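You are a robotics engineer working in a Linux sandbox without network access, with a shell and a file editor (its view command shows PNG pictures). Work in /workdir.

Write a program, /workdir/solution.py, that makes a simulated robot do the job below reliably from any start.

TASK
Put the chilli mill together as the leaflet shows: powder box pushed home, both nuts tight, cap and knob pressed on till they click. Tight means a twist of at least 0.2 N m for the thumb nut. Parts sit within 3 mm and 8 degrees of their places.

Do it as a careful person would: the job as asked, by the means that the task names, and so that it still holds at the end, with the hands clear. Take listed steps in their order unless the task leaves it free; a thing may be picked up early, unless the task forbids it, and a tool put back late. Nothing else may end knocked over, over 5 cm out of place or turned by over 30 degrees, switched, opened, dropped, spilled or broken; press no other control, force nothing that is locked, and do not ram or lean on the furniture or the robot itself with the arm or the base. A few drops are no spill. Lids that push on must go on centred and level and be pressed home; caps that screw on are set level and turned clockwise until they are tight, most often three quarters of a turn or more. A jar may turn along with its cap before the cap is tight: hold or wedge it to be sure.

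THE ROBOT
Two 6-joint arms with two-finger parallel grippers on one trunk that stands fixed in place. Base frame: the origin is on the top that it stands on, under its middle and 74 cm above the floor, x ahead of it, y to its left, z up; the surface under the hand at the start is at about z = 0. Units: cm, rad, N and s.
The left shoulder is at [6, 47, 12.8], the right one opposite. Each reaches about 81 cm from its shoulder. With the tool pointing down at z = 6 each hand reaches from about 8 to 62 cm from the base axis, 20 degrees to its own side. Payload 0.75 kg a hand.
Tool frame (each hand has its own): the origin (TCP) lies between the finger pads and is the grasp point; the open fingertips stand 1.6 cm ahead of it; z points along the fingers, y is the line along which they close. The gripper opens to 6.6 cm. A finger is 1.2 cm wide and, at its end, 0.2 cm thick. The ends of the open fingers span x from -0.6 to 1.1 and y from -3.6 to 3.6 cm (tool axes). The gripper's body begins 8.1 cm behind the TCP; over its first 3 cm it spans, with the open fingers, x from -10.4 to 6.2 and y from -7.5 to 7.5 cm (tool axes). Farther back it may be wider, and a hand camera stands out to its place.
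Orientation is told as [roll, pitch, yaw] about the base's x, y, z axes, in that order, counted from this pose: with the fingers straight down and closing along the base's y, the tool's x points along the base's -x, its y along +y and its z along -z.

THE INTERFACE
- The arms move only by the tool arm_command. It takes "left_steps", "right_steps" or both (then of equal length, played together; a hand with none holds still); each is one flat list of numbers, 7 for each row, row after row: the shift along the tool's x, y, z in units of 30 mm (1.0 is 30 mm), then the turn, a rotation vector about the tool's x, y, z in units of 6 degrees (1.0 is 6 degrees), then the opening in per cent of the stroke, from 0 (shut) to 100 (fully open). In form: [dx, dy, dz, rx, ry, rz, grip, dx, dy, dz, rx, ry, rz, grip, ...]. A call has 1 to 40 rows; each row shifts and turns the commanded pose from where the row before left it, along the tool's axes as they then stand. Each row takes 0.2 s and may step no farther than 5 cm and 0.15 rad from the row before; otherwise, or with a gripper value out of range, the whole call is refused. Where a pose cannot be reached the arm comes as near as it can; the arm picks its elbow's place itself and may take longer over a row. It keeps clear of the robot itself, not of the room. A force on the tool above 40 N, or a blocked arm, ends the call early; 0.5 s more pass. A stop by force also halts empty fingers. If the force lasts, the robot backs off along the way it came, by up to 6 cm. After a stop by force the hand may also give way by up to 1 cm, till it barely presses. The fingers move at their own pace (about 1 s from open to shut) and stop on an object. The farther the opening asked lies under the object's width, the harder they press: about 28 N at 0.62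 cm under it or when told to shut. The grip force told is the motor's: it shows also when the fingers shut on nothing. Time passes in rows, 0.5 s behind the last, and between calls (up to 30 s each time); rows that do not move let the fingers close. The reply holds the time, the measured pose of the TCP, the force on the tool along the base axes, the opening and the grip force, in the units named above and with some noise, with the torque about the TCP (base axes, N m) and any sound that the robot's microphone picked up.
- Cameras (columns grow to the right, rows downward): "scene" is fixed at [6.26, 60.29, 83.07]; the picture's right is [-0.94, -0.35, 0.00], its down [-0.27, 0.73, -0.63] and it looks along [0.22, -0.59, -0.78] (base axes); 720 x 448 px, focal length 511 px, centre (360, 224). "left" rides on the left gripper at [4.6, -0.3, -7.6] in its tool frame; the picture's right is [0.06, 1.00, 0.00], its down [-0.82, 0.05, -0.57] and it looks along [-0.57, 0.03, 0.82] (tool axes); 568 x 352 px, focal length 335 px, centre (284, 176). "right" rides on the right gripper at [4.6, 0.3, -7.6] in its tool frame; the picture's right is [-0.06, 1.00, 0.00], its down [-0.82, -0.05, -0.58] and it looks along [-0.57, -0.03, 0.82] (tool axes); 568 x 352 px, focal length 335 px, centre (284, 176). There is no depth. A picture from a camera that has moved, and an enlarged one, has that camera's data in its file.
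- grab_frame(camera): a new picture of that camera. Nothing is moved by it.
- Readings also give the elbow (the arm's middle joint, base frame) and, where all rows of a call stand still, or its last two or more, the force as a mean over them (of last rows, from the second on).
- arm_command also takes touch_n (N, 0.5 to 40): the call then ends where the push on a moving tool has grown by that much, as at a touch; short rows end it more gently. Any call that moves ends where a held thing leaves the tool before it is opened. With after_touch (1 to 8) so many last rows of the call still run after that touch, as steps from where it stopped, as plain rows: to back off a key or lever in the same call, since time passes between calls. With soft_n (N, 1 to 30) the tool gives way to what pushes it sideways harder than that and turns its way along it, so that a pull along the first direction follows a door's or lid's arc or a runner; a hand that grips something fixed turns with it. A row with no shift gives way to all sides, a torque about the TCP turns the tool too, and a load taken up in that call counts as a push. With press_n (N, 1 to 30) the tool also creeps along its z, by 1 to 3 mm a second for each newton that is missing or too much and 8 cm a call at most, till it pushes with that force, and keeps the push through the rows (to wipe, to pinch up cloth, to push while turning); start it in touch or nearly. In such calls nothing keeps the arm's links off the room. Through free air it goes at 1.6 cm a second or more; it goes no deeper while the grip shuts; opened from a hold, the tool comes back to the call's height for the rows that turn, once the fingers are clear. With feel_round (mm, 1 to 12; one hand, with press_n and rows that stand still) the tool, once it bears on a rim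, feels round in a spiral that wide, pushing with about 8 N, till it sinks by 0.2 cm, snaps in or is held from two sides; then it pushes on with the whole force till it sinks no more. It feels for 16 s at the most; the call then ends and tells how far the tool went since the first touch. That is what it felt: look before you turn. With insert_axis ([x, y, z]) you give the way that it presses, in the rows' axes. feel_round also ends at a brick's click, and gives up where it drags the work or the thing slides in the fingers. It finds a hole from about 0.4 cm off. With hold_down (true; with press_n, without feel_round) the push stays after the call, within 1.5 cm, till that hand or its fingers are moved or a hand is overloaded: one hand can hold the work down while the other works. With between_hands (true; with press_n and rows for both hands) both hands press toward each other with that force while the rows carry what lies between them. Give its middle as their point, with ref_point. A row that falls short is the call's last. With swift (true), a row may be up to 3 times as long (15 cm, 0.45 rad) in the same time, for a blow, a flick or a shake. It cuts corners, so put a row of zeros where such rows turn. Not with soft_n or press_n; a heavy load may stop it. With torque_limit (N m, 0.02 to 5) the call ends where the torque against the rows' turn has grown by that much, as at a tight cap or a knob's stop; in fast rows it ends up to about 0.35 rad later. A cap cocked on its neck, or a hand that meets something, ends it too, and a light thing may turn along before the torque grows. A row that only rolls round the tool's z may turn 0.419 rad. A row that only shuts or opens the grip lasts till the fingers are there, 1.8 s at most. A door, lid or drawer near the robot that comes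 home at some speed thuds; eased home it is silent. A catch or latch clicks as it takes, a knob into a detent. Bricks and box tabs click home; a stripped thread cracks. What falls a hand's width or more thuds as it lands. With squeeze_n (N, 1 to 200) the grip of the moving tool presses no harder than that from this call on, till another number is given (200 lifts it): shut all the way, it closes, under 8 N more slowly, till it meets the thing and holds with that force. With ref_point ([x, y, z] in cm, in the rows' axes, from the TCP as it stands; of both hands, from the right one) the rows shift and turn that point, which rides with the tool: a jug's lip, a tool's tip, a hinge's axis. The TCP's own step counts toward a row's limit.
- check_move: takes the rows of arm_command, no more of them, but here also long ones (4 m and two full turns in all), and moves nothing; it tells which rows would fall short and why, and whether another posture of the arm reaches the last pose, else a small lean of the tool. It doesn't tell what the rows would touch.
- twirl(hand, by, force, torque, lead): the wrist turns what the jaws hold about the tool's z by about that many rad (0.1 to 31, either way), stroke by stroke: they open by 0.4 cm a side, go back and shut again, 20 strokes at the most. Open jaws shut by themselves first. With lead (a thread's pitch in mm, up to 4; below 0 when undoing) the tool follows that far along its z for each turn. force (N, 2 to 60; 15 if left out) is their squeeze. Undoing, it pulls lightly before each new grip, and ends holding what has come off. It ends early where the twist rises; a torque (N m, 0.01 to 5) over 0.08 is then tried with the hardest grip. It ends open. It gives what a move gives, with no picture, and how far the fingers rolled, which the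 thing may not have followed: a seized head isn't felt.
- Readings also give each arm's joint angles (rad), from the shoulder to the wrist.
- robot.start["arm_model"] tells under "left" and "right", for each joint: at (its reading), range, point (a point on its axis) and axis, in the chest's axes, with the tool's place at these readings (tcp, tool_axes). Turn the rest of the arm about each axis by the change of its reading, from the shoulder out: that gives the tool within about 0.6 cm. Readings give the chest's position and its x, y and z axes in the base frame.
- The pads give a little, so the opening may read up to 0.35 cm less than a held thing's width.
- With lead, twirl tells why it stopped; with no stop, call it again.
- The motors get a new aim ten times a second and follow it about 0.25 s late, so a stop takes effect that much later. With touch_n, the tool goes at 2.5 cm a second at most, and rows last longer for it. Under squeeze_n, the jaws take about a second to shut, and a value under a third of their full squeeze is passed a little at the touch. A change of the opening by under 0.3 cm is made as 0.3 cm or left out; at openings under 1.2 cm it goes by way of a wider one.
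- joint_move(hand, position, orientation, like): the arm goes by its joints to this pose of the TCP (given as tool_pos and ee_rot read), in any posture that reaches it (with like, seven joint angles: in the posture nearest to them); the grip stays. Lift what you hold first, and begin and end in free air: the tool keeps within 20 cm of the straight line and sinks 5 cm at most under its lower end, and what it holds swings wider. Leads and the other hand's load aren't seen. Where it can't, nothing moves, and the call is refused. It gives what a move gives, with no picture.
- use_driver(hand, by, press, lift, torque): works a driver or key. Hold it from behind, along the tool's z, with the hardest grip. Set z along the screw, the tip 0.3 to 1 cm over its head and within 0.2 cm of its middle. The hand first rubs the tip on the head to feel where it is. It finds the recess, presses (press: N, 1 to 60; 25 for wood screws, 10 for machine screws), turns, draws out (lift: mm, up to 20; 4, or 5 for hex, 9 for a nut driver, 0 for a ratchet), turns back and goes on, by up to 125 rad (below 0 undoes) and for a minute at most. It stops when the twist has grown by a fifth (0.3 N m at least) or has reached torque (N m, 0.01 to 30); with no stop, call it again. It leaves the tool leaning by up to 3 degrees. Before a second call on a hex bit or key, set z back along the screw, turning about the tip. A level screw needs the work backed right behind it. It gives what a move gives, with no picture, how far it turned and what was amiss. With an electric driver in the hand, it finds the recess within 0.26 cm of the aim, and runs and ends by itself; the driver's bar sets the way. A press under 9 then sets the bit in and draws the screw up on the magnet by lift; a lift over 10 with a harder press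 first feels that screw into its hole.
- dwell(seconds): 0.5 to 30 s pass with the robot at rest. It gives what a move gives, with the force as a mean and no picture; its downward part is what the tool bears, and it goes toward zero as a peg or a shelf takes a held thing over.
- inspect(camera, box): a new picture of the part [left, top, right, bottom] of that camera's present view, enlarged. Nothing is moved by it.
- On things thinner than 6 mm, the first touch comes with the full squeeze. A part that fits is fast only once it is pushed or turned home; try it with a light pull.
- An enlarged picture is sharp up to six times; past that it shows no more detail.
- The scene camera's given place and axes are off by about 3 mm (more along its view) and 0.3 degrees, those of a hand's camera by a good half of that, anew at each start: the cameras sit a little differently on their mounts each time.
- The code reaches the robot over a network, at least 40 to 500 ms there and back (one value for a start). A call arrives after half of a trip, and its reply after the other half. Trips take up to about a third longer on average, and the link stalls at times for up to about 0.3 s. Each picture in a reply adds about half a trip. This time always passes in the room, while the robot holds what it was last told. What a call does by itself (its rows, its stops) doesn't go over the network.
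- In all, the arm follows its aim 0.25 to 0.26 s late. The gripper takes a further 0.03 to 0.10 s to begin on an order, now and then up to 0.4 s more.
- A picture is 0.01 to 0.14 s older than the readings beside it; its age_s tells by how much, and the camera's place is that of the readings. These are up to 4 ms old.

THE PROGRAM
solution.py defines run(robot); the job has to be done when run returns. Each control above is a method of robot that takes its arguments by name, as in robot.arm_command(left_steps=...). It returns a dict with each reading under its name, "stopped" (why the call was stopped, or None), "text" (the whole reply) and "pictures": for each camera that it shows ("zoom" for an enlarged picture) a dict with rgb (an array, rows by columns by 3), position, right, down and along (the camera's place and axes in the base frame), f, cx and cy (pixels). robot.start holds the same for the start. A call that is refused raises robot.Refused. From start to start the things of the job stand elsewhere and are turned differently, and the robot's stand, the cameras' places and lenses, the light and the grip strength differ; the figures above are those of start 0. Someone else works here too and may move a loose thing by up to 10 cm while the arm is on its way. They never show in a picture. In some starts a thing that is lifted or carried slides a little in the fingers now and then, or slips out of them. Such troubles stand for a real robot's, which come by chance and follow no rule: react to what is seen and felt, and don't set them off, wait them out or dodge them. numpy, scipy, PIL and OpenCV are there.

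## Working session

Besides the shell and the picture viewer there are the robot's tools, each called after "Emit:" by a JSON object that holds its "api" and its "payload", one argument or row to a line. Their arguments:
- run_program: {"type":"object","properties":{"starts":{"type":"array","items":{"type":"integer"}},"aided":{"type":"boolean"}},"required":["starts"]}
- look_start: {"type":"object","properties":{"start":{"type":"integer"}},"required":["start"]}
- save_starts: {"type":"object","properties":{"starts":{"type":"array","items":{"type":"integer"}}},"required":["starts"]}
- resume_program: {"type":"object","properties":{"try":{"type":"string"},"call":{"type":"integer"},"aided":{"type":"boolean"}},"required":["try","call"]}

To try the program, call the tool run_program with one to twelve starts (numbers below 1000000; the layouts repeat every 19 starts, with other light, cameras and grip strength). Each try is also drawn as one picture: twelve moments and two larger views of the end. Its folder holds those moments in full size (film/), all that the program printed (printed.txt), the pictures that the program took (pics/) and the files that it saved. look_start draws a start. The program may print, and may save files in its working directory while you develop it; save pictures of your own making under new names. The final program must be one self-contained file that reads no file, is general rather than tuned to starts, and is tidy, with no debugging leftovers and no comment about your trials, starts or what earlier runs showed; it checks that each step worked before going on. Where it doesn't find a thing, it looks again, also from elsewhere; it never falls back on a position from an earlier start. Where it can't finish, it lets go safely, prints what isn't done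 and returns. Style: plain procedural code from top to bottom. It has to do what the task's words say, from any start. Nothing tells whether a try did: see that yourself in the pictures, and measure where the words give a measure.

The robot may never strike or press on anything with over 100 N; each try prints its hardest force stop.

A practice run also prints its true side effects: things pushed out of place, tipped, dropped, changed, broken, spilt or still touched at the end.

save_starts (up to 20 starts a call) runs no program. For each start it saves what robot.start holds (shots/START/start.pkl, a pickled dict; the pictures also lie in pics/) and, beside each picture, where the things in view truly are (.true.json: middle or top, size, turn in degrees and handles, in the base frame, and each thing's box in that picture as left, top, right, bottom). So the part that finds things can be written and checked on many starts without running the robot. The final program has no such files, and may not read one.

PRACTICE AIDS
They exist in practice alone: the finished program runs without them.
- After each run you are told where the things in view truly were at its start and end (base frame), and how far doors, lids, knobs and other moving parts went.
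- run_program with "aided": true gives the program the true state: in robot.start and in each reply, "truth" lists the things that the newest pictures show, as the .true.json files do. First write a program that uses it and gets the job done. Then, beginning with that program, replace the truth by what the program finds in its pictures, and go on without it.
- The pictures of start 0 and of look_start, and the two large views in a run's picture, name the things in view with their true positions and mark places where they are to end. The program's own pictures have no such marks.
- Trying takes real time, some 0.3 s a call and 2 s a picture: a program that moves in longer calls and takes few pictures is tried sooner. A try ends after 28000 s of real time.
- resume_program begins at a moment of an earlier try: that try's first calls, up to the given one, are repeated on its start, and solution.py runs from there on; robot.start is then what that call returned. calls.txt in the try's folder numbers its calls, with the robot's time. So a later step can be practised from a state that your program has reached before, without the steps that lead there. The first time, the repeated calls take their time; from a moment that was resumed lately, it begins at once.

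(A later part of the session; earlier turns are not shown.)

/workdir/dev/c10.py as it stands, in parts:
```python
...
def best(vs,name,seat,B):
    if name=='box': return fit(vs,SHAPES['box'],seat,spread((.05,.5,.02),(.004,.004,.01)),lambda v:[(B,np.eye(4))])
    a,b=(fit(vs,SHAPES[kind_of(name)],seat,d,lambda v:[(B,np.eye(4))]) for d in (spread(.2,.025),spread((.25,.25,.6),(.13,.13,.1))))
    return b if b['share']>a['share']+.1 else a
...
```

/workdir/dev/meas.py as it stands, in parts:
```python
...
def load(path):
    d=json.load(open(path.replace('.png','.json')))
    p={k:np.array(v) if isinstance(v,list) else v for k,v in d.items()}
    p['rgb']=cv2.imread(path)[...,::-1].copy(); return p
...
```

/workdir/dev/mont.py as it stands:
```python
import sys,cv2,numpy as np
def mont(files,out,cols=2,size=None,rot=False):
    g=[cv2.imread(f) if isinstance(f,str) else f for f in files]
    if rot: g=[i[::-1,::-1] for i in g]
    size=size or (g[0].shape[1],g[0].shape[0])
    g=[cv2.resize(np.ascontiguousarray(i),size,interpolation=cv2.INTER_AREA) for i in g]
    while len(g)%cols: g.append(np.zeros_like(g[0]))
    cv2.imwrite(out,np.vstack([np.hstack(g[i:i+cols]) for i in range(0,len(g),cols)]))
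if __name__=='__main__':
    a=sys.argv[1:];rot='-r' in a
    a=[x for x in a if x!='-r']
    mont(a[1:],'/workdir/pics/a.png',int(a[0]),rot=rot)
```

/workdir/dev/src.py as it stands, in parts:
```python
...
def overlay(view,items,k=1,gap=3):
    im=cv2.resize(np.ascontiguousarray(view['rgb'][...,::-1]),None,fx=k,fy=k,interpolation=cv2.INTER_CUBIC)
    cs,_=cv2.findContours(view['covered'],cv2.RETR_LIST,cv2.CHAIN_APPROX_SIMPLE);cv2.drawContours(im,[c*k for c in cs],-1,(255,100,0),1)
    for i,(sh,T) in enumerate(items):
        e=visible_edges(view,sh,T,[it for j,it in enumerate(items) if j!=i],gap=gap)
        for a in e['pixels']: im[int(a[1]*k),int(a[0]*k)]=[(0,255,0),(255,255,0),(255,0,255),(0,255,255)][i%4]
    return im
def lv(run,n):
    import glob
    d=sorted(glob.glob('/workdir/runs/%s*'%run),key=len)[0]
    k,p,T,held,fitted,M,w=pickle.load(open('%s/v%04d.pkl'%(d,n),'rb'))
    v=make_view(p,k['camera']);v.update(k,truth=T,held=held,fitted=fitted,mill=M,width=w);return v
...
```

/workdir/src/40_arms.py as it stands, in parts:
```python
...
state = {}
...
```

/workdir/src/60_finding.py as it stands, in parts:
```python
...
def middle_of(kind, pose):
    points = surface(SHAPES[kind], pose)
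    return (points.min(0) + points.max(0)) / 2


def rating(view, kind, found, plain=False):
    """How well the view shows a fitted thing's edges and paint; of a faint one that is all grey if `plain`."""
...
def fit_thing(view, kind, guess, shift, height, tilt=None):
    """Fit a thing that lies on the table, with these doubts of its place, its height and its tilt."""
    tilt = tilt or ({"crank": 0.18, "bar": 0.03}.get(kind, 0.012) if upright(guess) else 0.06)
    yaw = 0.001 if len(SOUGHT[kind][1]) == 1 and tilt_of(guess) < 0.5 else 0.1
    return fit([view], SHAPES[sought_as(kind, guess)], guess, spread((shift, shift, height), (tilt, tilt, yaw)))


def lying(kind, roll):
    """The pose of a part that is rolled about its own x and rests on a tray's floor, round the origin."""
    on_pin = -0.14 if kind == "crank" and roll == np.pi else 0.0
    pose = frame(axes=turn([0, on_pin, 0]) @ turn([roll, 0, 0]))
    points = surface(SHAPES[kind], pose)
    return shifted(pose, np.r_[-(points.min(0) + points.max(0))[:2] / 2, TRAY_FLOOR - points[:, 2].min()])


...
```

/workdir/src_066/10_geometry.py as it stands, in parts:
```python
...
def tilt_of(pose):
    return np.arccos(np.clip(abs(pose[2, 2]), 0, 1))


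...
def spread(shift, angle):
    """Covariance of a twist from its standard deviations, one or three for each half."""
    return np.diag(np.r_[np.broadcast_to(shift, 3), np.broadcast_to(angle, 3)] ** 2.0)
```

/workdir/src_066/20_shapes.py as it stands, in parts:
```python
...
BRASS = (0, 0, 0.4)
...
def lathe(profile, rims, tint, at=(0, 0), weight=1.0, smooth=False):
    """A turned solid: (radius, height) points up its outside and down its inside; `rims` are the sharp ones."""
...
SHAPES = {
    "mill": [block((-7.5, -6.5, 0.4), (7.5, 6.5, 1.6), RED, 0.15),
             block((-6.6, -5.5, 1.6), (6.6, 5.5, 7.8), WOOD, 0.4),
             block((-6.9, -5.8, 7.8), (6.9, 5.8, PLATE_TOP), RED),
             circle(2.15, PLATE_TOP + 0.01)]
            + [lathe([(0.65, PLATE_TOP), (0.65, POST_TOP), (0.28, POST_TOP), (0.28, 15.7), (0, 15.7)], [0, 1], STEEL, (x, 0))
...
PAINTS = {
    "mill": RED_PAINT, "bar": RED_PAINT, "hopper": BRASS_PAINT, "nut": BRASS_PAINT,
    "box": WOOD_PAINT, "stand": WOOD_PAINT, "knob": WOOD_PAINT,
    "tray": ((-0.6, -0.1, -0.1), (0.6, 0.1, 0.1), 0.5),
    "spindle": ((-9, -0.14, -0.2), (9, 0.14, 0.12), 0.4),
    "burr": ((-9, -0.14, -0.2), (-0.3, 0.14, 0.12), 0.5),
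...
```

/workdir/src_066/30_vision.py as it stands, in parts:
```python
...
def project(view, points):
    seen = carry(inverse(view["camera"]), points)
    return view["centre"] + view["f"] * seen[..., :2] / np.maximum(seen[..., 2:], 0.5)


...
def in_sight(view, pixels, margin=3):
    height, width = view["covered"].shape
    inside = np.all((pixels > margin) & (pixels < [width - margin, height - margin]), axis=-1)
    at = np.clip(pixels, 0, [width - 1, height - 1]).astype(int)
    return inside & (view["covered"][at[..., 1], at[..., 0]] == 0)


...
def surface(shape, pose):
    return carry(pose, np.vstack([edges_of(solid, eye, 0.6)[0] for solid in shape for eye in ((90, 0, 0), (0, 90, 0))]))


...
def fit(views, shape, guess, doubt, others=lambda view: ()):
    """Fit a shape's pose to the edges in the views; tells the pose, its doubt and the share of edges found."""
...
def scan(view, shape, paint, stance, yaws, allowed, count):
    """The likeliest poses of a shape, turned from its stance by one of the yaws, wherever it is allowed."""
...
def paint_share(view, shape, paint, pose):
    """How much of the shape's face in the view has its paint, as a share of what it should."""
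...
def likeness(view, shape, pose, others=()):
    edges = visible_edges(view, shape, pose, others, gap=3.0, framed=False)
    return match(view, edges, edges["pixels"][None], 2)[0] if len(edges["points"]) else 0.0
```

View /workdir/pics/a.png

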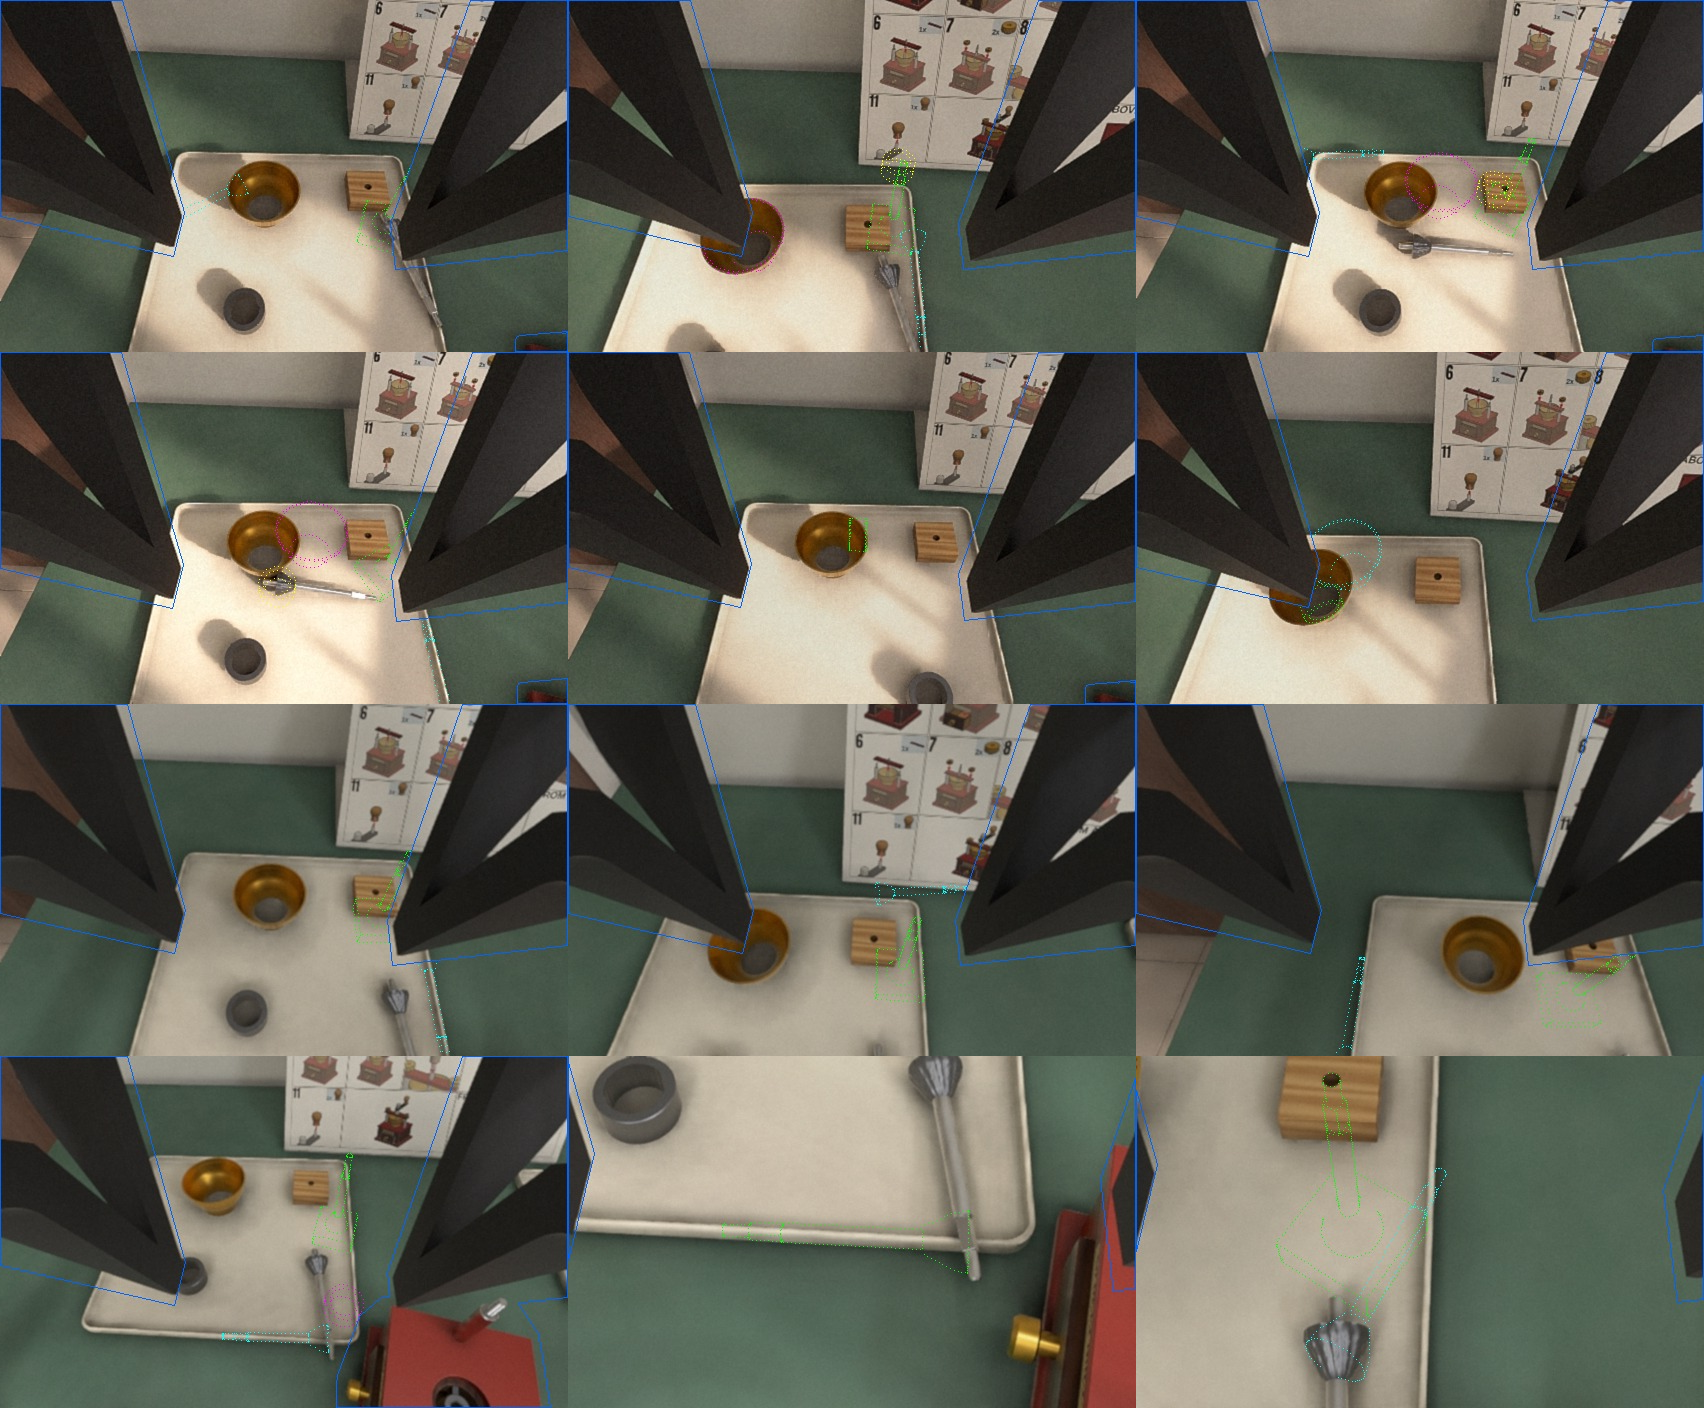

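```bash
cd /workdir && cat dev/d4.py; cat > dev/h1.py <<'E'
import glob,pickle,os,numpy as np
out=[]
for d in sorted(glob.glob('/workdir/runs/*')):
    for f in sorted(glob.glob(d+'/v*.pkl')):
        try: k,p,T,held,fitted,M,w=pickle.load(open(f,'rb'))
        except Exception: continue
        n=int(f[-8:-4])
        if k['hand']!='left' or held: continue
        for kind,name in (('spindle','burr spindle'),('ring','ring burr'),('hopper','brass hopper'),('box','powder box')):
            t=T.get(name)
            if t and kind not in fitted and abs(t['n']-n)<=1 and t['tilt']>4: out.append((os.path.basename(d),n,kind,t['centre'],t['tilt'],p['f'],k['camera'][2,3]))
pickle.dump(out,open('/workdir/dev/h1.pkl','wb'))
import collections
c=collections.Counter((o[0],o[2],round(o[4]/30)*30) for o in out)
for k,v in c.items(): print(k,v)
E
python3 dev/h1.py; df -h /workdir | tail -1
```

```text
# data for the study of the crank and the nut
def truth_at(h,kind,at):
    for d in ((0,0),(0,10),(0,-10),(-10,0),(10,0)):
        lookout(h,at[0]+d[0],at[1]+d[1])
        if kind=='nut':
            ts=[t for t in NUTS if np.linalg.norm(np.array(t['centre'][:2])-OTHER[0])>2] if OTHER else NUTS[:1]
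            if ts: return ts[0]
        elif TRUTH[NAMES[kind]]['n']==_n[0]: return TRUTH[NAMES[kind]]
OTHER=[]
def gather(h,kind,t):
    c=np.array(t['centre']);lookout(h,*c[:2]);ns=[('far',_n[0])];look(h,c,3.0);ns.append(('zoom',_n[0]));k=0
    for aside in (0,-1.7,1.7,-1.1,1.1,-.5,.5):
        if k<3 and watch(h,c,bearing_from(h,c)+aside,22,(.3,.2,.1),roomy): look(h,c,2.0 if kind=='crank' else 3.0);ns.append(('side',_n[0]));k+=1
    note('DATA',kind,t['centre'],t['yaw'],t['tilt'],ns)
def run(robot):
    robot=Spy(robot);set_up(robot);h='right'
    rng=np.random.default_rng(int(abs(robot.start['left_tool_pos'][1])*100))
    survey();park('left');tray=state['things']['right tray'][:2,3]
    for kind,count in (('crank',CRANKS),('nut',NUTN)):
        try:
            for k in range(count):
                t=truth_at(h,kind,tray)
                if t is None: break
                if kind=='nut' and not OTHER: OTHER.append(np.array([n for n in NUTS if n is not t][0]['centre'][:2]))
                gather(h,kind,t)
                if k==count-1: break
                c=np.array(t['centre']);b=bearing_from(h,c)
                yaw=b+wrap(np.radians(t['yaw'])-b,np.pi) if kind=='crank' or 45<t['tilt']<135 else b
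                lookout(h,*c[:2]);P=spot(look(h),kind,lambda s:np.linalg.norm((s-c)[:,:2],axis=1)<2.5,fallen=True,again=True)
                if P is not None: c=np.r_[middle_of(kind,P)[:2],c[2]]
                g=within_reach(h,hand_pose((*c[:2],max(t['foot_top_z'][0],.4)+(1.75 if kind=='crank' else 1.9)),yaw)@PAD)
                travel(h,within_reach(h,shifted(g,5*UP)),15,opening=5);creep(h,g,gaps=(2.5,1,.4,0));w=set_fingers(h,0,squeeze_n=200);note('  regrasp',w)
                slide(h,shifted(tool(h),4*UP),1.0)
                at=tray+rng.uniform((-7,-7),(3,7))
                g=hand_pose((*at,rng.uniform(12,20)),bearing_from(h,at)+rng.uniform(-1.5,1.5),rng.uniform(0,.6))
                if posture(h,g) is None: g=hand_pose((*at,18),bearing_from(h,at))
                travel(h,g,12);set_fingers(h,STROKE)
        except Exception: note(traceback.format_exc())
    flush()
CRANKS=5;NUTN=5
('049_start14', 'ring', 0) 19
('054_start4', 'ring', 90) 78
('054_start4', 'hopper', 60) 5
('054_start5', 'spindle', 90) 14
('055_start4', 'spindle', 90) 17
('055_start5', 'spindle', 90) 40
('068_start117', 'box', 0) 8
('068_start117', 'spindle', 120) 8
('068_start117', 'spindle', 90) 5
('068_start117', 'hopper', 180) 281
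('068_start121', 'box', 0) 5
('068_start121', 'spindle', 120) 6
('068_start121', 'spindle', 90) 5
('068_start121', 'hopper', 180) 27
('068_start128', 'hopper', 180) 252
('068_start135', 'box', 0) 16
('068_start135', 'spindle', 90) 21
('068_start140', 'box', 0) 5
('068_start140', 'spindle', 90) 82
('068_start140', 'hopper', 90) 35
/dev/vda        252G   13G   69G  16% /
```

```bash
cd /workdir && cat > dev/h2.py <<'E'
import sys;sys.path.insert(0,'/workdir/dev')
from src import *
D=[o for o in pickle.load(open('/workdir/dev/h1.pkl','rb')) if o[2]=='spindle' and o[6]>25]
seen=set();S=[]
for o in D:
    v=lv(o[0],o[1]);key=(o[0],tuple(np.round(np.array(o[3][:2])/3)),tuple(np.round(v['camera'][:2,3]/4)),round(v['f']/200))
    if key in seen: continue
    seen.add(key);px=project(v,np.array([o[3]]))
    S.append((o,bool(in_sight(v,px,15)[0])))
print(len(S),sum(s[1] for s in S))
pickle.dump(S,open('/workdir/dev/h2.pkl','wb'))
for o,s in S: print(o[0],o[1],o[3],o[4],round(o[5]),s)
E
python3 dev/h2.py
```

```text
84 56
054_start5 73 [39.4, 23.6, 1.8] 91 335 True
054_start5 75 [39.4, 23.6, 1.8] 91 335 True
054_start5 77 [39.4, 23.6, 1.8] 91 335 True
054_start5 78 [39.4, 23.6, 1.8] 91 838 True
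054_start5 82 [39.4, 23.6, 1.8] 91 335 True
054_start5 86 [39.4, 23.6, 1.8] 91 335 False
054_start5 88 [39.4, 23.6, 1.8] 91 335 True
054_start5 90 [39.4, 23.6, 1.8] 91 335 True
054_start5 92 [39.4, 23.6, 1.8] 91 335 True
054_start5 94 [39.4, 23.6, 1.8] 91 335 True
054_start5 96 [39.4, 23.6, 1.8] 91 335 False
054_start5 98 [39.4, 23.6, 1.8] 91 335 True
055_start4 156 [35.2, 24.9, 1.3] 96 335 True
055_start4 158 [35.2, 24.9, 1.3] 96 335 True
055_start4 159 [35.2, 24.9, 1.3] 96 838 True
055_start4 161 [35.2, 24.9, 1.3] 96 335 True
055_start4 166 [35.2, 24.9, 1.3] 96 335 True
055_start4 171 [35.2, 24.9, 1.3] 96 335 True
055_start4 173 [35.2, 24.9, 1.3] 96 335 True
055_start4 175 [35.2, 24.9, 1.3] 96 335 False
055_start4 177 [35.2, 24.9, 1.3] 96 335 True
055_start4 178 [35.2, 24.9, 1.3] 96 838 False
055_start4 180 [35.2, 24.9, 1.3] 96 335 False
055_start4 182 [35.2, 24.9, 1.3] 96 335 False
055_start4 184 [35.2, 24.9, 1.3] 96 335 True
055_start5 78 [39.8, 23.6, 1.8] 91 335 True
055_start5 80 [39.8, 23.6, 1.8] 91 335 True
055_start5 81 [39.8, 23.6, 1.8] 91 838 True
055_start5 107 [36.9, 39.9, 1.4] 96 335 True
055_start5 109 [36.9, 39.9, 1.4] 96 335 True
055_start5 110 [36.9, 39.9, 1.4] 96 838 True
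068_start117 174 [43.2, 15.5, 2.3] 108 335 False
068_start117 176 [43.2, 15.5, 2.3] 108 335 True
068_start117 177 [43.2, 15.5, 2.3] 108 838 False
068_start117 179 [43.2, 15.5, 2.3] 108 335 True
068_start117 181 [43.2, 15.5, 2.3] 108 335 True
068_start117 182 [43.2, 15.5, 2.3] 108 838 True
068_start117 209 [31.4, 26.7, 1.3] 96 335 True
068_start117 211 [31.4, 26.7, 1.3] 96 335 True
068_start117 212 [31.4, 26.7, 1.3] 96 838 True
068_start121 150 [37.6, 9.5, 2.4] 105 335 True
068_start121 152 [37.6, 9.5, 2.4] 105 335 True
068_start121 154 [37.6, 9.5, 2.4] 105 335 True
068_start121 155 [37.6, 9.5, 2.4] 105 838 True
068_start121 182 [37.8, 14.1, 1.3] 96 335 True
068_start121 184 [37.8, 14.1, 1.3] 96 335 True
068_start121 185 [37.8, 14.1, 1.3] 96 838 True
068_start135 179 [34.4, 14.6, 1.8] 91 335 True
068_start135 181 [34.4, 14.6, 1.8] 91 335 True
068_start135 183 [34.4, 14.6, 1.8] 91 335 True
068_start135 184 [34.4, 14.6, 1.8] 91 838 True
068_start135 212 [36.0, 24.4, 1.3] 96 335 True
068_start135 214 [36.0, 24.4, 1.3] 96 335 True
068_start135 215 [36.0, 24.4, 1.3] 96 838 True
068_start135 230 [36.9, 24.6, 1.4] 96 335 True
068_start135 231 [36.9, 24.6, 1.4] 96 838 True
068_start140 156 [27.9, 8.2, 1.8] 90 335 False
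068_start140 158 [27.9, 8.2, 1.8] 90 335 False
068_start140 160 [27.9, 8.2, 1.8] 90 335 True
068_start140 161 [27.9, 8.2, 1.8] 90 838 False
068_start140 163 [27.9, 8.2, 1.8] 90 335 False
068_start140 165 [27.9, 8.2, 1.8] 90 335 True
068_start140 167 [27.9, 8.2, 1.8] 90 335 True
068_start140 168 [27.9, 8.2, 1.8] 90 838 True
068_start140 187 [28.2, 7.7, 1.8] 91 335 True
068_start140 188 [28.2, 7.7, 1.8] 91 838 True
068_start140 243 [27.4, 7.7, 1.8] 90 335 False
068_start140 301 [18.2, 44.6, 0.9] 96 335 False
068_start140 303 [18.2, 44.6, 0.9] 96 335 False
068_start140 305 [18.2, 44.6, 0.9] 96 335 False
068_start140 306 [18.2, 44.6, 0.9] 96 838 False
068_start140 308 [18.2, 44.6, 0.9] 96 335 False
068_start140 310 [18.2, 44.6, 0.9] 96 335 False
068_start140 312 [18.2, 44.6, 0.9] 96 335 True
068_start140 315 [18.2, 44.6, 0.9] 96 838 False
068_start140 317 [18.2, 44.6, 0.9] 96 335 False
068_start140 321 [18.2, 44.6, 0.9] 96 335 False
068_start140 322 [18.2, 44.6, 0.9] 96 838 False
068_start140 324 [18.2, 44.6, 0.9] 96 335 False
068_start140 326 [18.2, 44.6, 0.9] 96 335 False
068_start140 327 [18.2, 44.6, 0.9] 96 838 False
068_start140 342 [18.2, 44.6, 0.9] 96 335 False
068_start140 343 [18.2, 44.6, 0.9] 96 838 False
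068_start140 357 [18.2, 44.6, 0.9] 96 335 True
```

```bash
cd /workdir && cat > dev/h3.py <<'E'
import sys;sys.path.insert(0,'/workdir/dev')
from src import *
ims=[];VP=[]
for r,n in (('068_start135',184),('068_start135',215),('068_start117',212),('068_start121',185),('068_start121',155),('055_start5',110),('054_start5',78),('068_start117',182),('068_start140',168)):
    v=lv(r,n);c=np.array(v['truth']['burr spindle']['centre']);best=(0,None)
    st=lying('spindle',1.67)
    for g in scan(v,SHAPES['spindle'],PAINTS['spindle'],st,np.arange(32)*np.pi/16,lambda s:np.linalg.norm((s-c)[:,:2],axis=1)<2,6):
        f=fit_thing(v,'spindle',g,.55,.5,.12);m=rating(v,'spindle',f)
        if m>best[0]: best=(m,f)
    f=best[1];P=f['pose']
    print(r,n,'%.2f'%best[0],'like %.2f share %.2f paint %.2f'%(likeness(v,SHAPES['spindle'],P),f['share'],paint_share(v,SHAPES['burr'],PAINTS['burr'],P)),'burr %.2f shaft %.2f'%(likeness(v,SHAPES['burr'],P),likeness(v,SHAPES['spindle'][2:],P)),middle_of('spindle',P),c)
    ims.append(overlay(v,[(SHAPES['spindle'],P)],1,4));VP.append((v,P))
mont(ims,'/workdir/pics/a.png',3,rot=True)
E
python3 dev/h3.py
```

```text
068_start135 184 1.19 like 0.53 share 0.66 paint 1.00 burr 0.84 shaft 0.40 [35.05 14.74  1.64] [34.4 14.6  1.8]
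068_start135 215 0.77 like 0.33 share 0.44 paint 1.00 burr 0.31 shaft 0.33 [37.38 26.38  2.03] [36.  24.4  1.3]
068_start117 212 0.87 like 0.33 share 0.54 paint 1.00 burr 0.64 shaft 0.17 [31.43 26.54  1.96] [31.4 26.7  1.3]
068_start121 185 0.94 like 0.35 share 0.59 paint 1.00 burr 0.70 shaft 0.17 [37.68 13.9   2.23] [37.8 14.1  1.3]
068_start121 155 0.69 like 0.28 share 0.41 paint 1.00 burr 0.40 shaft 0.24 [37.56 10.47  2.48] [37.6  9.5  2.4]
055_start5 110 1.41 like 0.55 share 0.86 paint 1.00 burr 0.89 shaft 0.35 [37.87 39.07  1.82] [36.9 39.9  1.4]
054_start5 78 1.47 like 0.60 share 0.87 paint 1.00 burr 0.87 shaft 0.45 [40.06 23.19  2.07] [39.4 23.6  1.8]
068_start117 182 1.12 like 0.57 share 0.54 paint 1.00 burr 0.85 shaft 0.40 [44.45 15.49  0.91] [43.2 15.5  2.3]
068_start140 168 1.21 like 0.46 share 0.75 paint 1.00 burr 0.86 shaft 0.30 [28.14  8.29  1.98] [27.9  8.2  1.8]
```

View /workdir/pics/a.png

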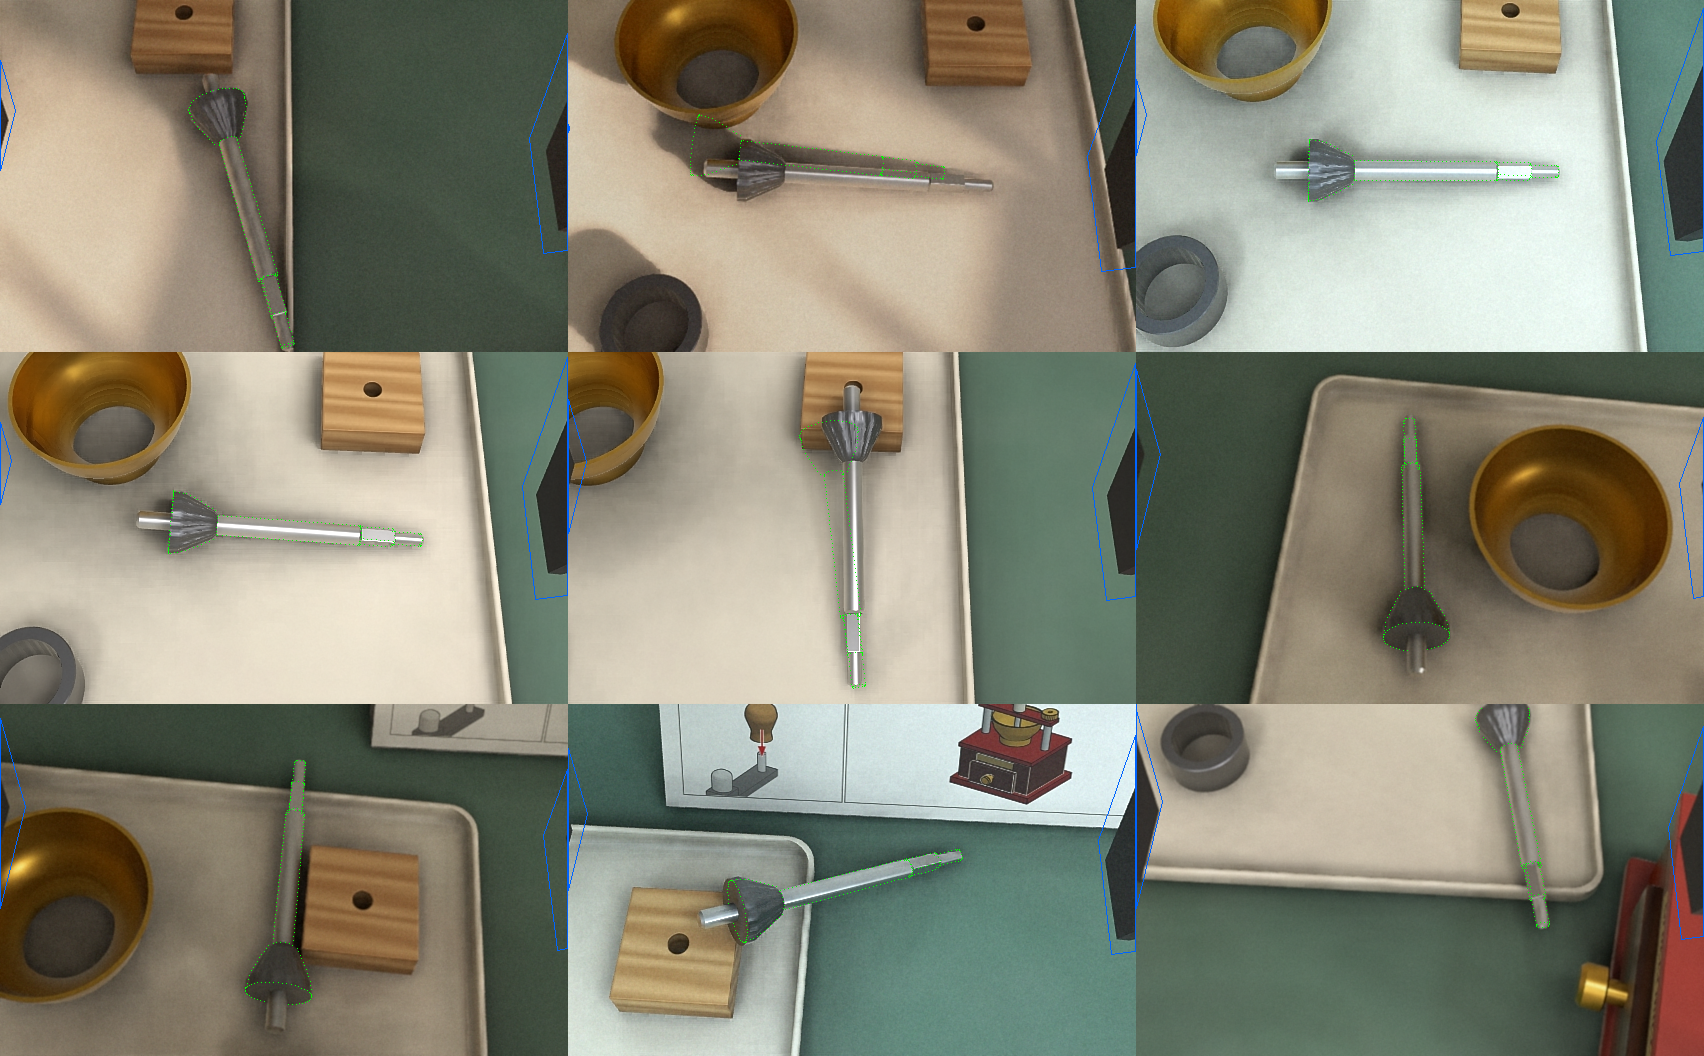

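```bash
cd /workdir && cat > dev/h4.py <<'E'
import sys;sys.path.insert(0,'/workdir/dev')
from src import *
from multiprocessing import Pool
S=pickle.load(open('/workdir/dev/h2.pkl','rb'))
W=[(0,1),(1,3),(1,5),(2,8)]
def one(a):
    o,vis=a;v=without(lv(o[0],o[1]));c=np.array(o[3]);res=[]
    for wp,wb in W:
        sh=[dict(s) for s in SHAPES['spindle']];sh[0]['weight']=wp;sh[1]['weight']=wb;out=[]
        st=lying('spindle',1.67)
        def ok(p): return (p[:,0]>4)&(p[:,0]<50)&(np.abs(p[:,1])<60)&~((p[:,0]>48)&(p[:,1]<25))
        for g in scan(v,sh,PAINTS['spindle'],st,np.arange(32)*np.pi/16,ok,4):
            f=fit([v],sh,g,spread((.55,.55,.4),(.1,.1,.1)));P=f['pose']
            m=(likeness(v,sh,P)+f['share'])*paint_share(v,SHAPES['burr'],PAINTS['burr'],P)
            out.append((m,np.linalg.norm((middle_of('spindle',P)-c)[:2])<2.2))
        res.append((max([m for m,t in out if t],default=0),max([m for m,t in out if not t],default=0)))
    return res
def without(v):
    state.update(fitted={});
    w=project(v,surface(SHAPES['mill'],v['mill']))[:,None]+[(-9,-9),(-9,9),(9,-9),(9,9)]
    if v['f']<400: cv2.fillConvexPoly(v['covered'],cv2.convexHull(w.reshape(-1,2).astype(np.int32)),1)
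    return v
cv2.setNumThreads(1)
with Pool(2) as p: R=p.map(one,S)
for (o,vis),r in zip(S,R): print(o[0][4:],o[1],'Z' if o[5]>400 else ' ','v' if vis else '-',' | '.join('%.2f %.2f'%x for x in r))
R=np.array(R);V=np.array([s[1] for s in S])
for i,w in enumerate(W): print(w,'true',np.percentile(R[V,i,0],[10,25,50]),'false',np.percentile(R[:,i,1],[50,90,97,100]),'wins',(R[V,i,0]>R[V,i,1]).mean())
E
OMP_NUM_THREADS=1 timeout 550 python3 dev/h4.py
```

```text
start5 73   v 1.18 0.58 | 1.47 0.59 | 1.61 0.68 | 1.73 0.71
start5 75   v 1.28 0.38 | 1.49 1.00 | 1.63 1.25 | 1.72 1.40
start5 77   v 1.37 0.24 | 1.57 1.01 | 1.71 1.29 | 1.81 1.40
start5 78 Z v 1.47 0.53 | 1.48 0.79 | 1.54 0.91 | 1.54 1.17
start5 82   v 0.00 0.88 | 0.00 0.58 | 0.00 0.77 | 0.00 0.81
start5 86   - 1.08 0.54 | 1.08 0.69 | 1.13 0.86 | 0.00 0.92
start5 88   v 0.00 0.14 | 1.45 1.02 | 1.65 1.20 | 1.76 1.44
start5 90   v 0.00 0.71 | 0.00 0.69 | 0.00 0.79 | 0.00 0.91
start5 92   v 0.00 0.47 | 0.00 0.73 | 0.00 0.94 | 0.00 0.16
start5 94   v 0.00 0.82 | 0.00 0.83 | 0.00 1.13 | 0.00 1.33
start5 96   - 0.00 0.19 | 0.00 1.05 | 0.00 1.20 | 0.00 1.40
start5 98   v 1.43 0.20 | 1.48 0.00 | 1.56 0.00 | 1.51 0.92
start4 156   v 0.92 0.00 | 0.99 0.00 | 1.15 0.93 | 1.42 0.00
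start4 158   v 0.89 0.25 | 0.94 0.93 | 1.21 1.10 | 1.35 1.27
start4 159 Z v 0.68 0.48 | 0.87 0.90 | 0.97 1.12 | 1.01 1.27
start4 161   v 1.14 0.46 | 1.52 0.88 | 1.74 1.02 | 1.87 1.09
start4 166   v 1.22 0.10 | 1.42 0.72 | 1.57 0.82 | 1.67 1.08
start4 171   v 0.00 0.26 | 0.00 0.06 | 0.00 0.05 | 0.00 0.14
start4 173   v 0.00 0.12 | 0.00 0.02 | 0.00 0.06 | 0.00 0.10
start4 175   - 0.00 0.93 | 0.00 0.50 | 0.00 0.68 | 0.00 0.74
start4 177   v 1.01 0.73 | 1.19 0.92 | 1.31 1.09 | 1.31 1.20
start4 178 Z - 0.00 0.62 | 0.00 0.81 | 0.00 0.99 | 0.00 1.41
start4 180   - 0.00 0.29 | 0.00 0.12 | 0.00 0.14 | 0.00 0.15
start4 182   - 0.00 0.16 | 0.00 0.07 | 0.00 0.11 | 0.00 0.73
start4 184   v 0.00 0.20 | 0.00 0.00 | 0.00 0.00 | 0.00 0.00
start5 78   v 1.32 0.58 | 1.17 0.67 | 1.39 0.71 | 1.51 0.75
start5 80   v 1.28 0.31 | 1.52 1.03 | 1.65 1.25 | 1.72 1.42
start5 81 Z v 1.56 0.59 | 1.52 0.82 | 1.58 0.96 | 1.58 1.06
start5 107   v 1.13 0.67 | 1.44 0.96 | 1.64 1.14 | 1.79 1.32
start5 109   v 1.14 0.59 | 1.41 0.90 | 1.52 1.08 | 1.61 1.44
start5 110 Z v 1.40 0.58 | 1.49 0.92 | 1.56 1.08 | 1.59 1.08
start117 174   - 0.00 0.73 | 0.00 0.02 | 0.00 0.01 | 0.00 0.02
start117 176   v 0.00 1.25 | 1.58 1.48 | 0.00 1.73 | 0.00 1.86
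start117 177 Z - 0.00 0.67 | 0.00 0.01 | 0.00 0.02 | 0.00 0.02
start117 179   v 1.32 0.76 | 1.70 0.02 | 1.92 1.23 | 2.05 1.46
start117 181   v 1.31 0.71 | 1.50 0.97 | 1.68 1.17 | 1.92 1.54
start117 182 Z v 1.12 0.66 | 1.54 1.00 | 1.73 1.23 | 1.85 1.36
start117 209   v 0.85 0.71 | 1.05 0.86 | 1.23 0.86 | 1.29 1.17
start117 211   v 0.84 0.71 | 1.03 0.87 | 0.00 0.88 | 0.00 0.04
start117 212 Z v 0.85 0.35 | 0.99 0.63 | 1.04 0.68 | 1.11 0.79
start121 150   v 0.68 0.58 | 0.78 0.00 | 0.77 0.00 | 0.00 0.00
start121 152   v 0.98 0.47 | 0.00 0.40 | 0.00 0.42 | 0.00 0.97
start121 154   v 0.77 0.43 | 0.89 0.51 | 0.93 0.77 | 1.09 0.88
start121 155 Z v 0.66 0.52 | 1.03 0.51 | 0.00 0.62 | 0.00 1.01
start121 182   v 0.96 0.89 | 1.17 1.10 | 1.30 1.25 | 1.39 1.32
start121 184   v 0.94 0.49 | 1.14 0.32 | 1.23 1.01 | 0.00 1.15
start121 185 Z v 0.92 0.64 | 1.12 0.79 | 1.20 0.90 | 1.22 1.01
start135 179   v 0.00 0.17 | 0.00 0.01 | 0.00 0.01 | 0.00 0.01
start135 181   v 0.00 0.81 | 0.00 0.06 | 1.36 0.04 | 0.00 0.04
start135 183   v 0.00 0.72 | 0.00 0.84 | 0.00 1.08 | 0.00 1.23
start135 184 Z v 0.00 0.67 | 1.24 0.69 | 1.27 0.78 | 1.31 0.86
start135 212   v 0.72 0.66 | 1.01 0.72 | 0.00 0.87 | 0.00 0.98
start135 214   v 0.75 0.74 | 0.96 0.01 | 1.09 0.86 | 1.18 1.06
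start135 215 Z v 0.60 0.77 | 0.86 0.64 | 0.00 0.93 | 0.00 1.04
start135 230   v 0.00 0.67 | 0.00 0.46 | 0.00 0.11 | 0.00 0.12
start135 231 Z v 0.66 0.82 | 0.00 0.08 | 0.00 0.08 | 0.00 0.09
start140 156   - 0.00 0.81 | 1.34 0.00 | 1.45 0.00 | 1.54 0.00
start140 158   - 0.00 0.91 | 0.00 0.17 | 0.00 0.17 | 0.00 0.02
start140 160   v 0.00 0.73 | 1.44 0.91 | 1.66 1.07 | 1.76 1.16
start140 161 Z - 0.00 0.70 | 0.00 0.77 | 0.00 0.96 | 0.00 1.03
start140 163   - 0.00 0.23 | 0.00 0.00 | 0.00 0.01 | 0.00 0.01
start140 165   v 0.00 0.75 | 1.40 1.11 | 1.64 1.28 | 1.90 1.41
start140 167   v 0.00 0.89 | 1.45 1.23 | 1.74 1.43 | 1.98 1.62
start140 168 Z v 1.15 0.86 | 1.26 0.25 | 1.37 0.91 | 1.44 1.04
start140 187   v 0.00 0.79 | 1.59 1.12 | 1.80 1.30 | 1.97 1.45
start140 188 Z v 1.50 0.26 | 1.56 0.98 | 1.62 0.91 | 1.72 1.30
start140 243   - 0.00 0.84 | 0.00 0.81 | 0.00 0.93 | 0.00 1.01
start140 301   - 0.00 0.55 | 0.00 1.05 | 0.00 1.20 | 0.00 1.24
start140 303   - 0.00 0.79 | 0.00 1.00 | 0.00 1.18 | 0.00 1.28
start140 305   - 0.00 0.26 | 0.00 0.56 | 0.00 0.64 | 0.00 0.62
start140 306 Z - 0.00 0.82 | 0.00 0.04 | 0.00 0.06 | 0.00 0.06
start140 308   - 0.00 0.24 | 0.00 0.55 | 0.00 0.64 | 0.00 0.80
start140 310   - 0.00 0.53 | 0.00 0.14 | 0.00 0.27 | 0.00 0.23
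start140 312   v 0.00 0.81 | 0.00 1.06 | 0.00 1.12 | 0.00 1.30
start140 315 Z - 0.00 0.17 | 0.00 0.51 | 0.00 0.08 | 0.00 0.06
start140 317   - 0.00 0.84 | 0.00 0.22 | 0.00 0.28 | 0.00 0.31
start140 321   - 0.00 0.69 | 0.00 0.15 | 0.00 0.16 | 0.00 0.12
start140 322 Z - 0.00 0.66 | 0.00 0.22 | 0.00 0.22 | 0.00 0.26
start140 324   - 0.00 0.97 | 0.00 0.94 | 0.00 1.27 | 0.00 1.30
start140 326   - 0.00 0.64 | 0.00 0.21 | 0.00 0.83 | 0.00 0.98
start140 327 Z - 0.00 0.05 | 0.00 0.08 | 0.00 0.09 | 0.00 0.11
start140 342   - 0.00 0.25 | 0.00 0.77 | 0.00 0.77 | 0.00 0.90
start140 343 Z - 0.00 0.04 | 0.00 0.06 | 0.00 0.09 | 0.00 0.09
start140 357   v 0.00 0.94 | 0.00 1.27 | 0.00 1.40 | 0.00 1.54
(0, 1) true [0.  0.  0.8] false [0.63 0.85 0.94 1.25] wins 0.6071428571428571
(1, 3) true [0.   0.   1.13] false [0.69 1.04 1.18 1.48] wins 0.7142857142857143
(1, 5) true [0.   0.   1.23] false [0.87 1.25 1.36 1.73] wins 0.6428571428571429
(2, 8) true [0.  0.  1.3] false [0.99 1.42 1.54 1.86] wins 0.5892857142857143
```

```bash
cd /workdir && cat > dev/h5.py <<'E'
import sys;sys.path.insert(0,'/workdir/dev')
from src import *
prof=[(2.5, 0), (2.5, 1.2), (2.95, 1.8), (3.46, 2.4), (3.81, 3.2), (4.05, 4.0), (4.25, 4.8), (4.05, 4.8),(3.6, 3.2), (3.2, 2.4), (2.2, 1.3), (2.2, 0),(2.5,0)]
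A=SHAPES['hopper'];B=[lathe(prof,[0,6,7,11],BRASS)]
ims=[]
for r,n in (('068_start128',333),('068_start117',359),('068_start121',320),('068_start121',330),('068_start128',324),('068_start117',350)):
    v=lv(r,n);c=np.array(v['truth']['brass hopper']['centre'])
    for sh in (A,B):
        SHAPES['hopper']=sh;best=(0,None)
        for g in scan(v,sh,PAINTS['hopper'],lying('hopper',np.pi),[0],lambda s:s[:,0]<47,4):
            f=fit_thing(v,'hopper',g,.55,.3,.1);m=rating(v,'hopper',f)
            if m>best[0]: best=(m,f)
        P=best[1]['pose'];print(r,n,'%.2f'%best[0],middle_of('hopper',P),c,'%.0f'%np.degrees(tilt_of(P)),v['truth']['brass hopper']['tilt'])
    ims.append(overlay(v,[(sh,P)],1,4))
mont(ims,'/workdir/pics/a.png',3,rot=True)
E
python3 dev/h5.py
```

```text
068_start128 333 2.00 [24.34 26.71  2.79] [24.8 26.3  2.8] 0 180
068_start128 333 2.00 [24.35 26.71  2.74] [24.8 26.3  2.8] 1 180
068_start117 359 1.97 [22.56 22.86  3.08] [22.2 22.9  3.3] 7 173
068_start117 359 1.90 [22.56 22.86  3.06] [22.2 22.9  3.3] 7 173
068_start121 320 1.43 [21.26 16.37  2.89] [20.5 16.5  3.3] 5 168
068_start121 320 1.58 [21.27 16.41  2.76] [20.5 16.5  3.3] 11 168
068_start121 330 1.31 [21.41 16.17  2.66] [20.5 16.5  3.3] 4 168
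068_start121 330 1.27 [21.41 16.18  2.75] [20.5 16.5  3.3] 7 168
068_start128 324 1.58 [24.37 26.58  2.69] [24.8 26.3  2.8] 1 180
068_start128 324 1.65 [24.36 26.58  2.59] [24.8 26.3  2.8] 1 180
068_start117 350 1.19 [22.47 22.79  2.65] [22.2 22.9  3.3] 7 173
068_start117 350 1.29 [22.47 22.77  2.63] [22.2 22.9  3.3] 8 173
```

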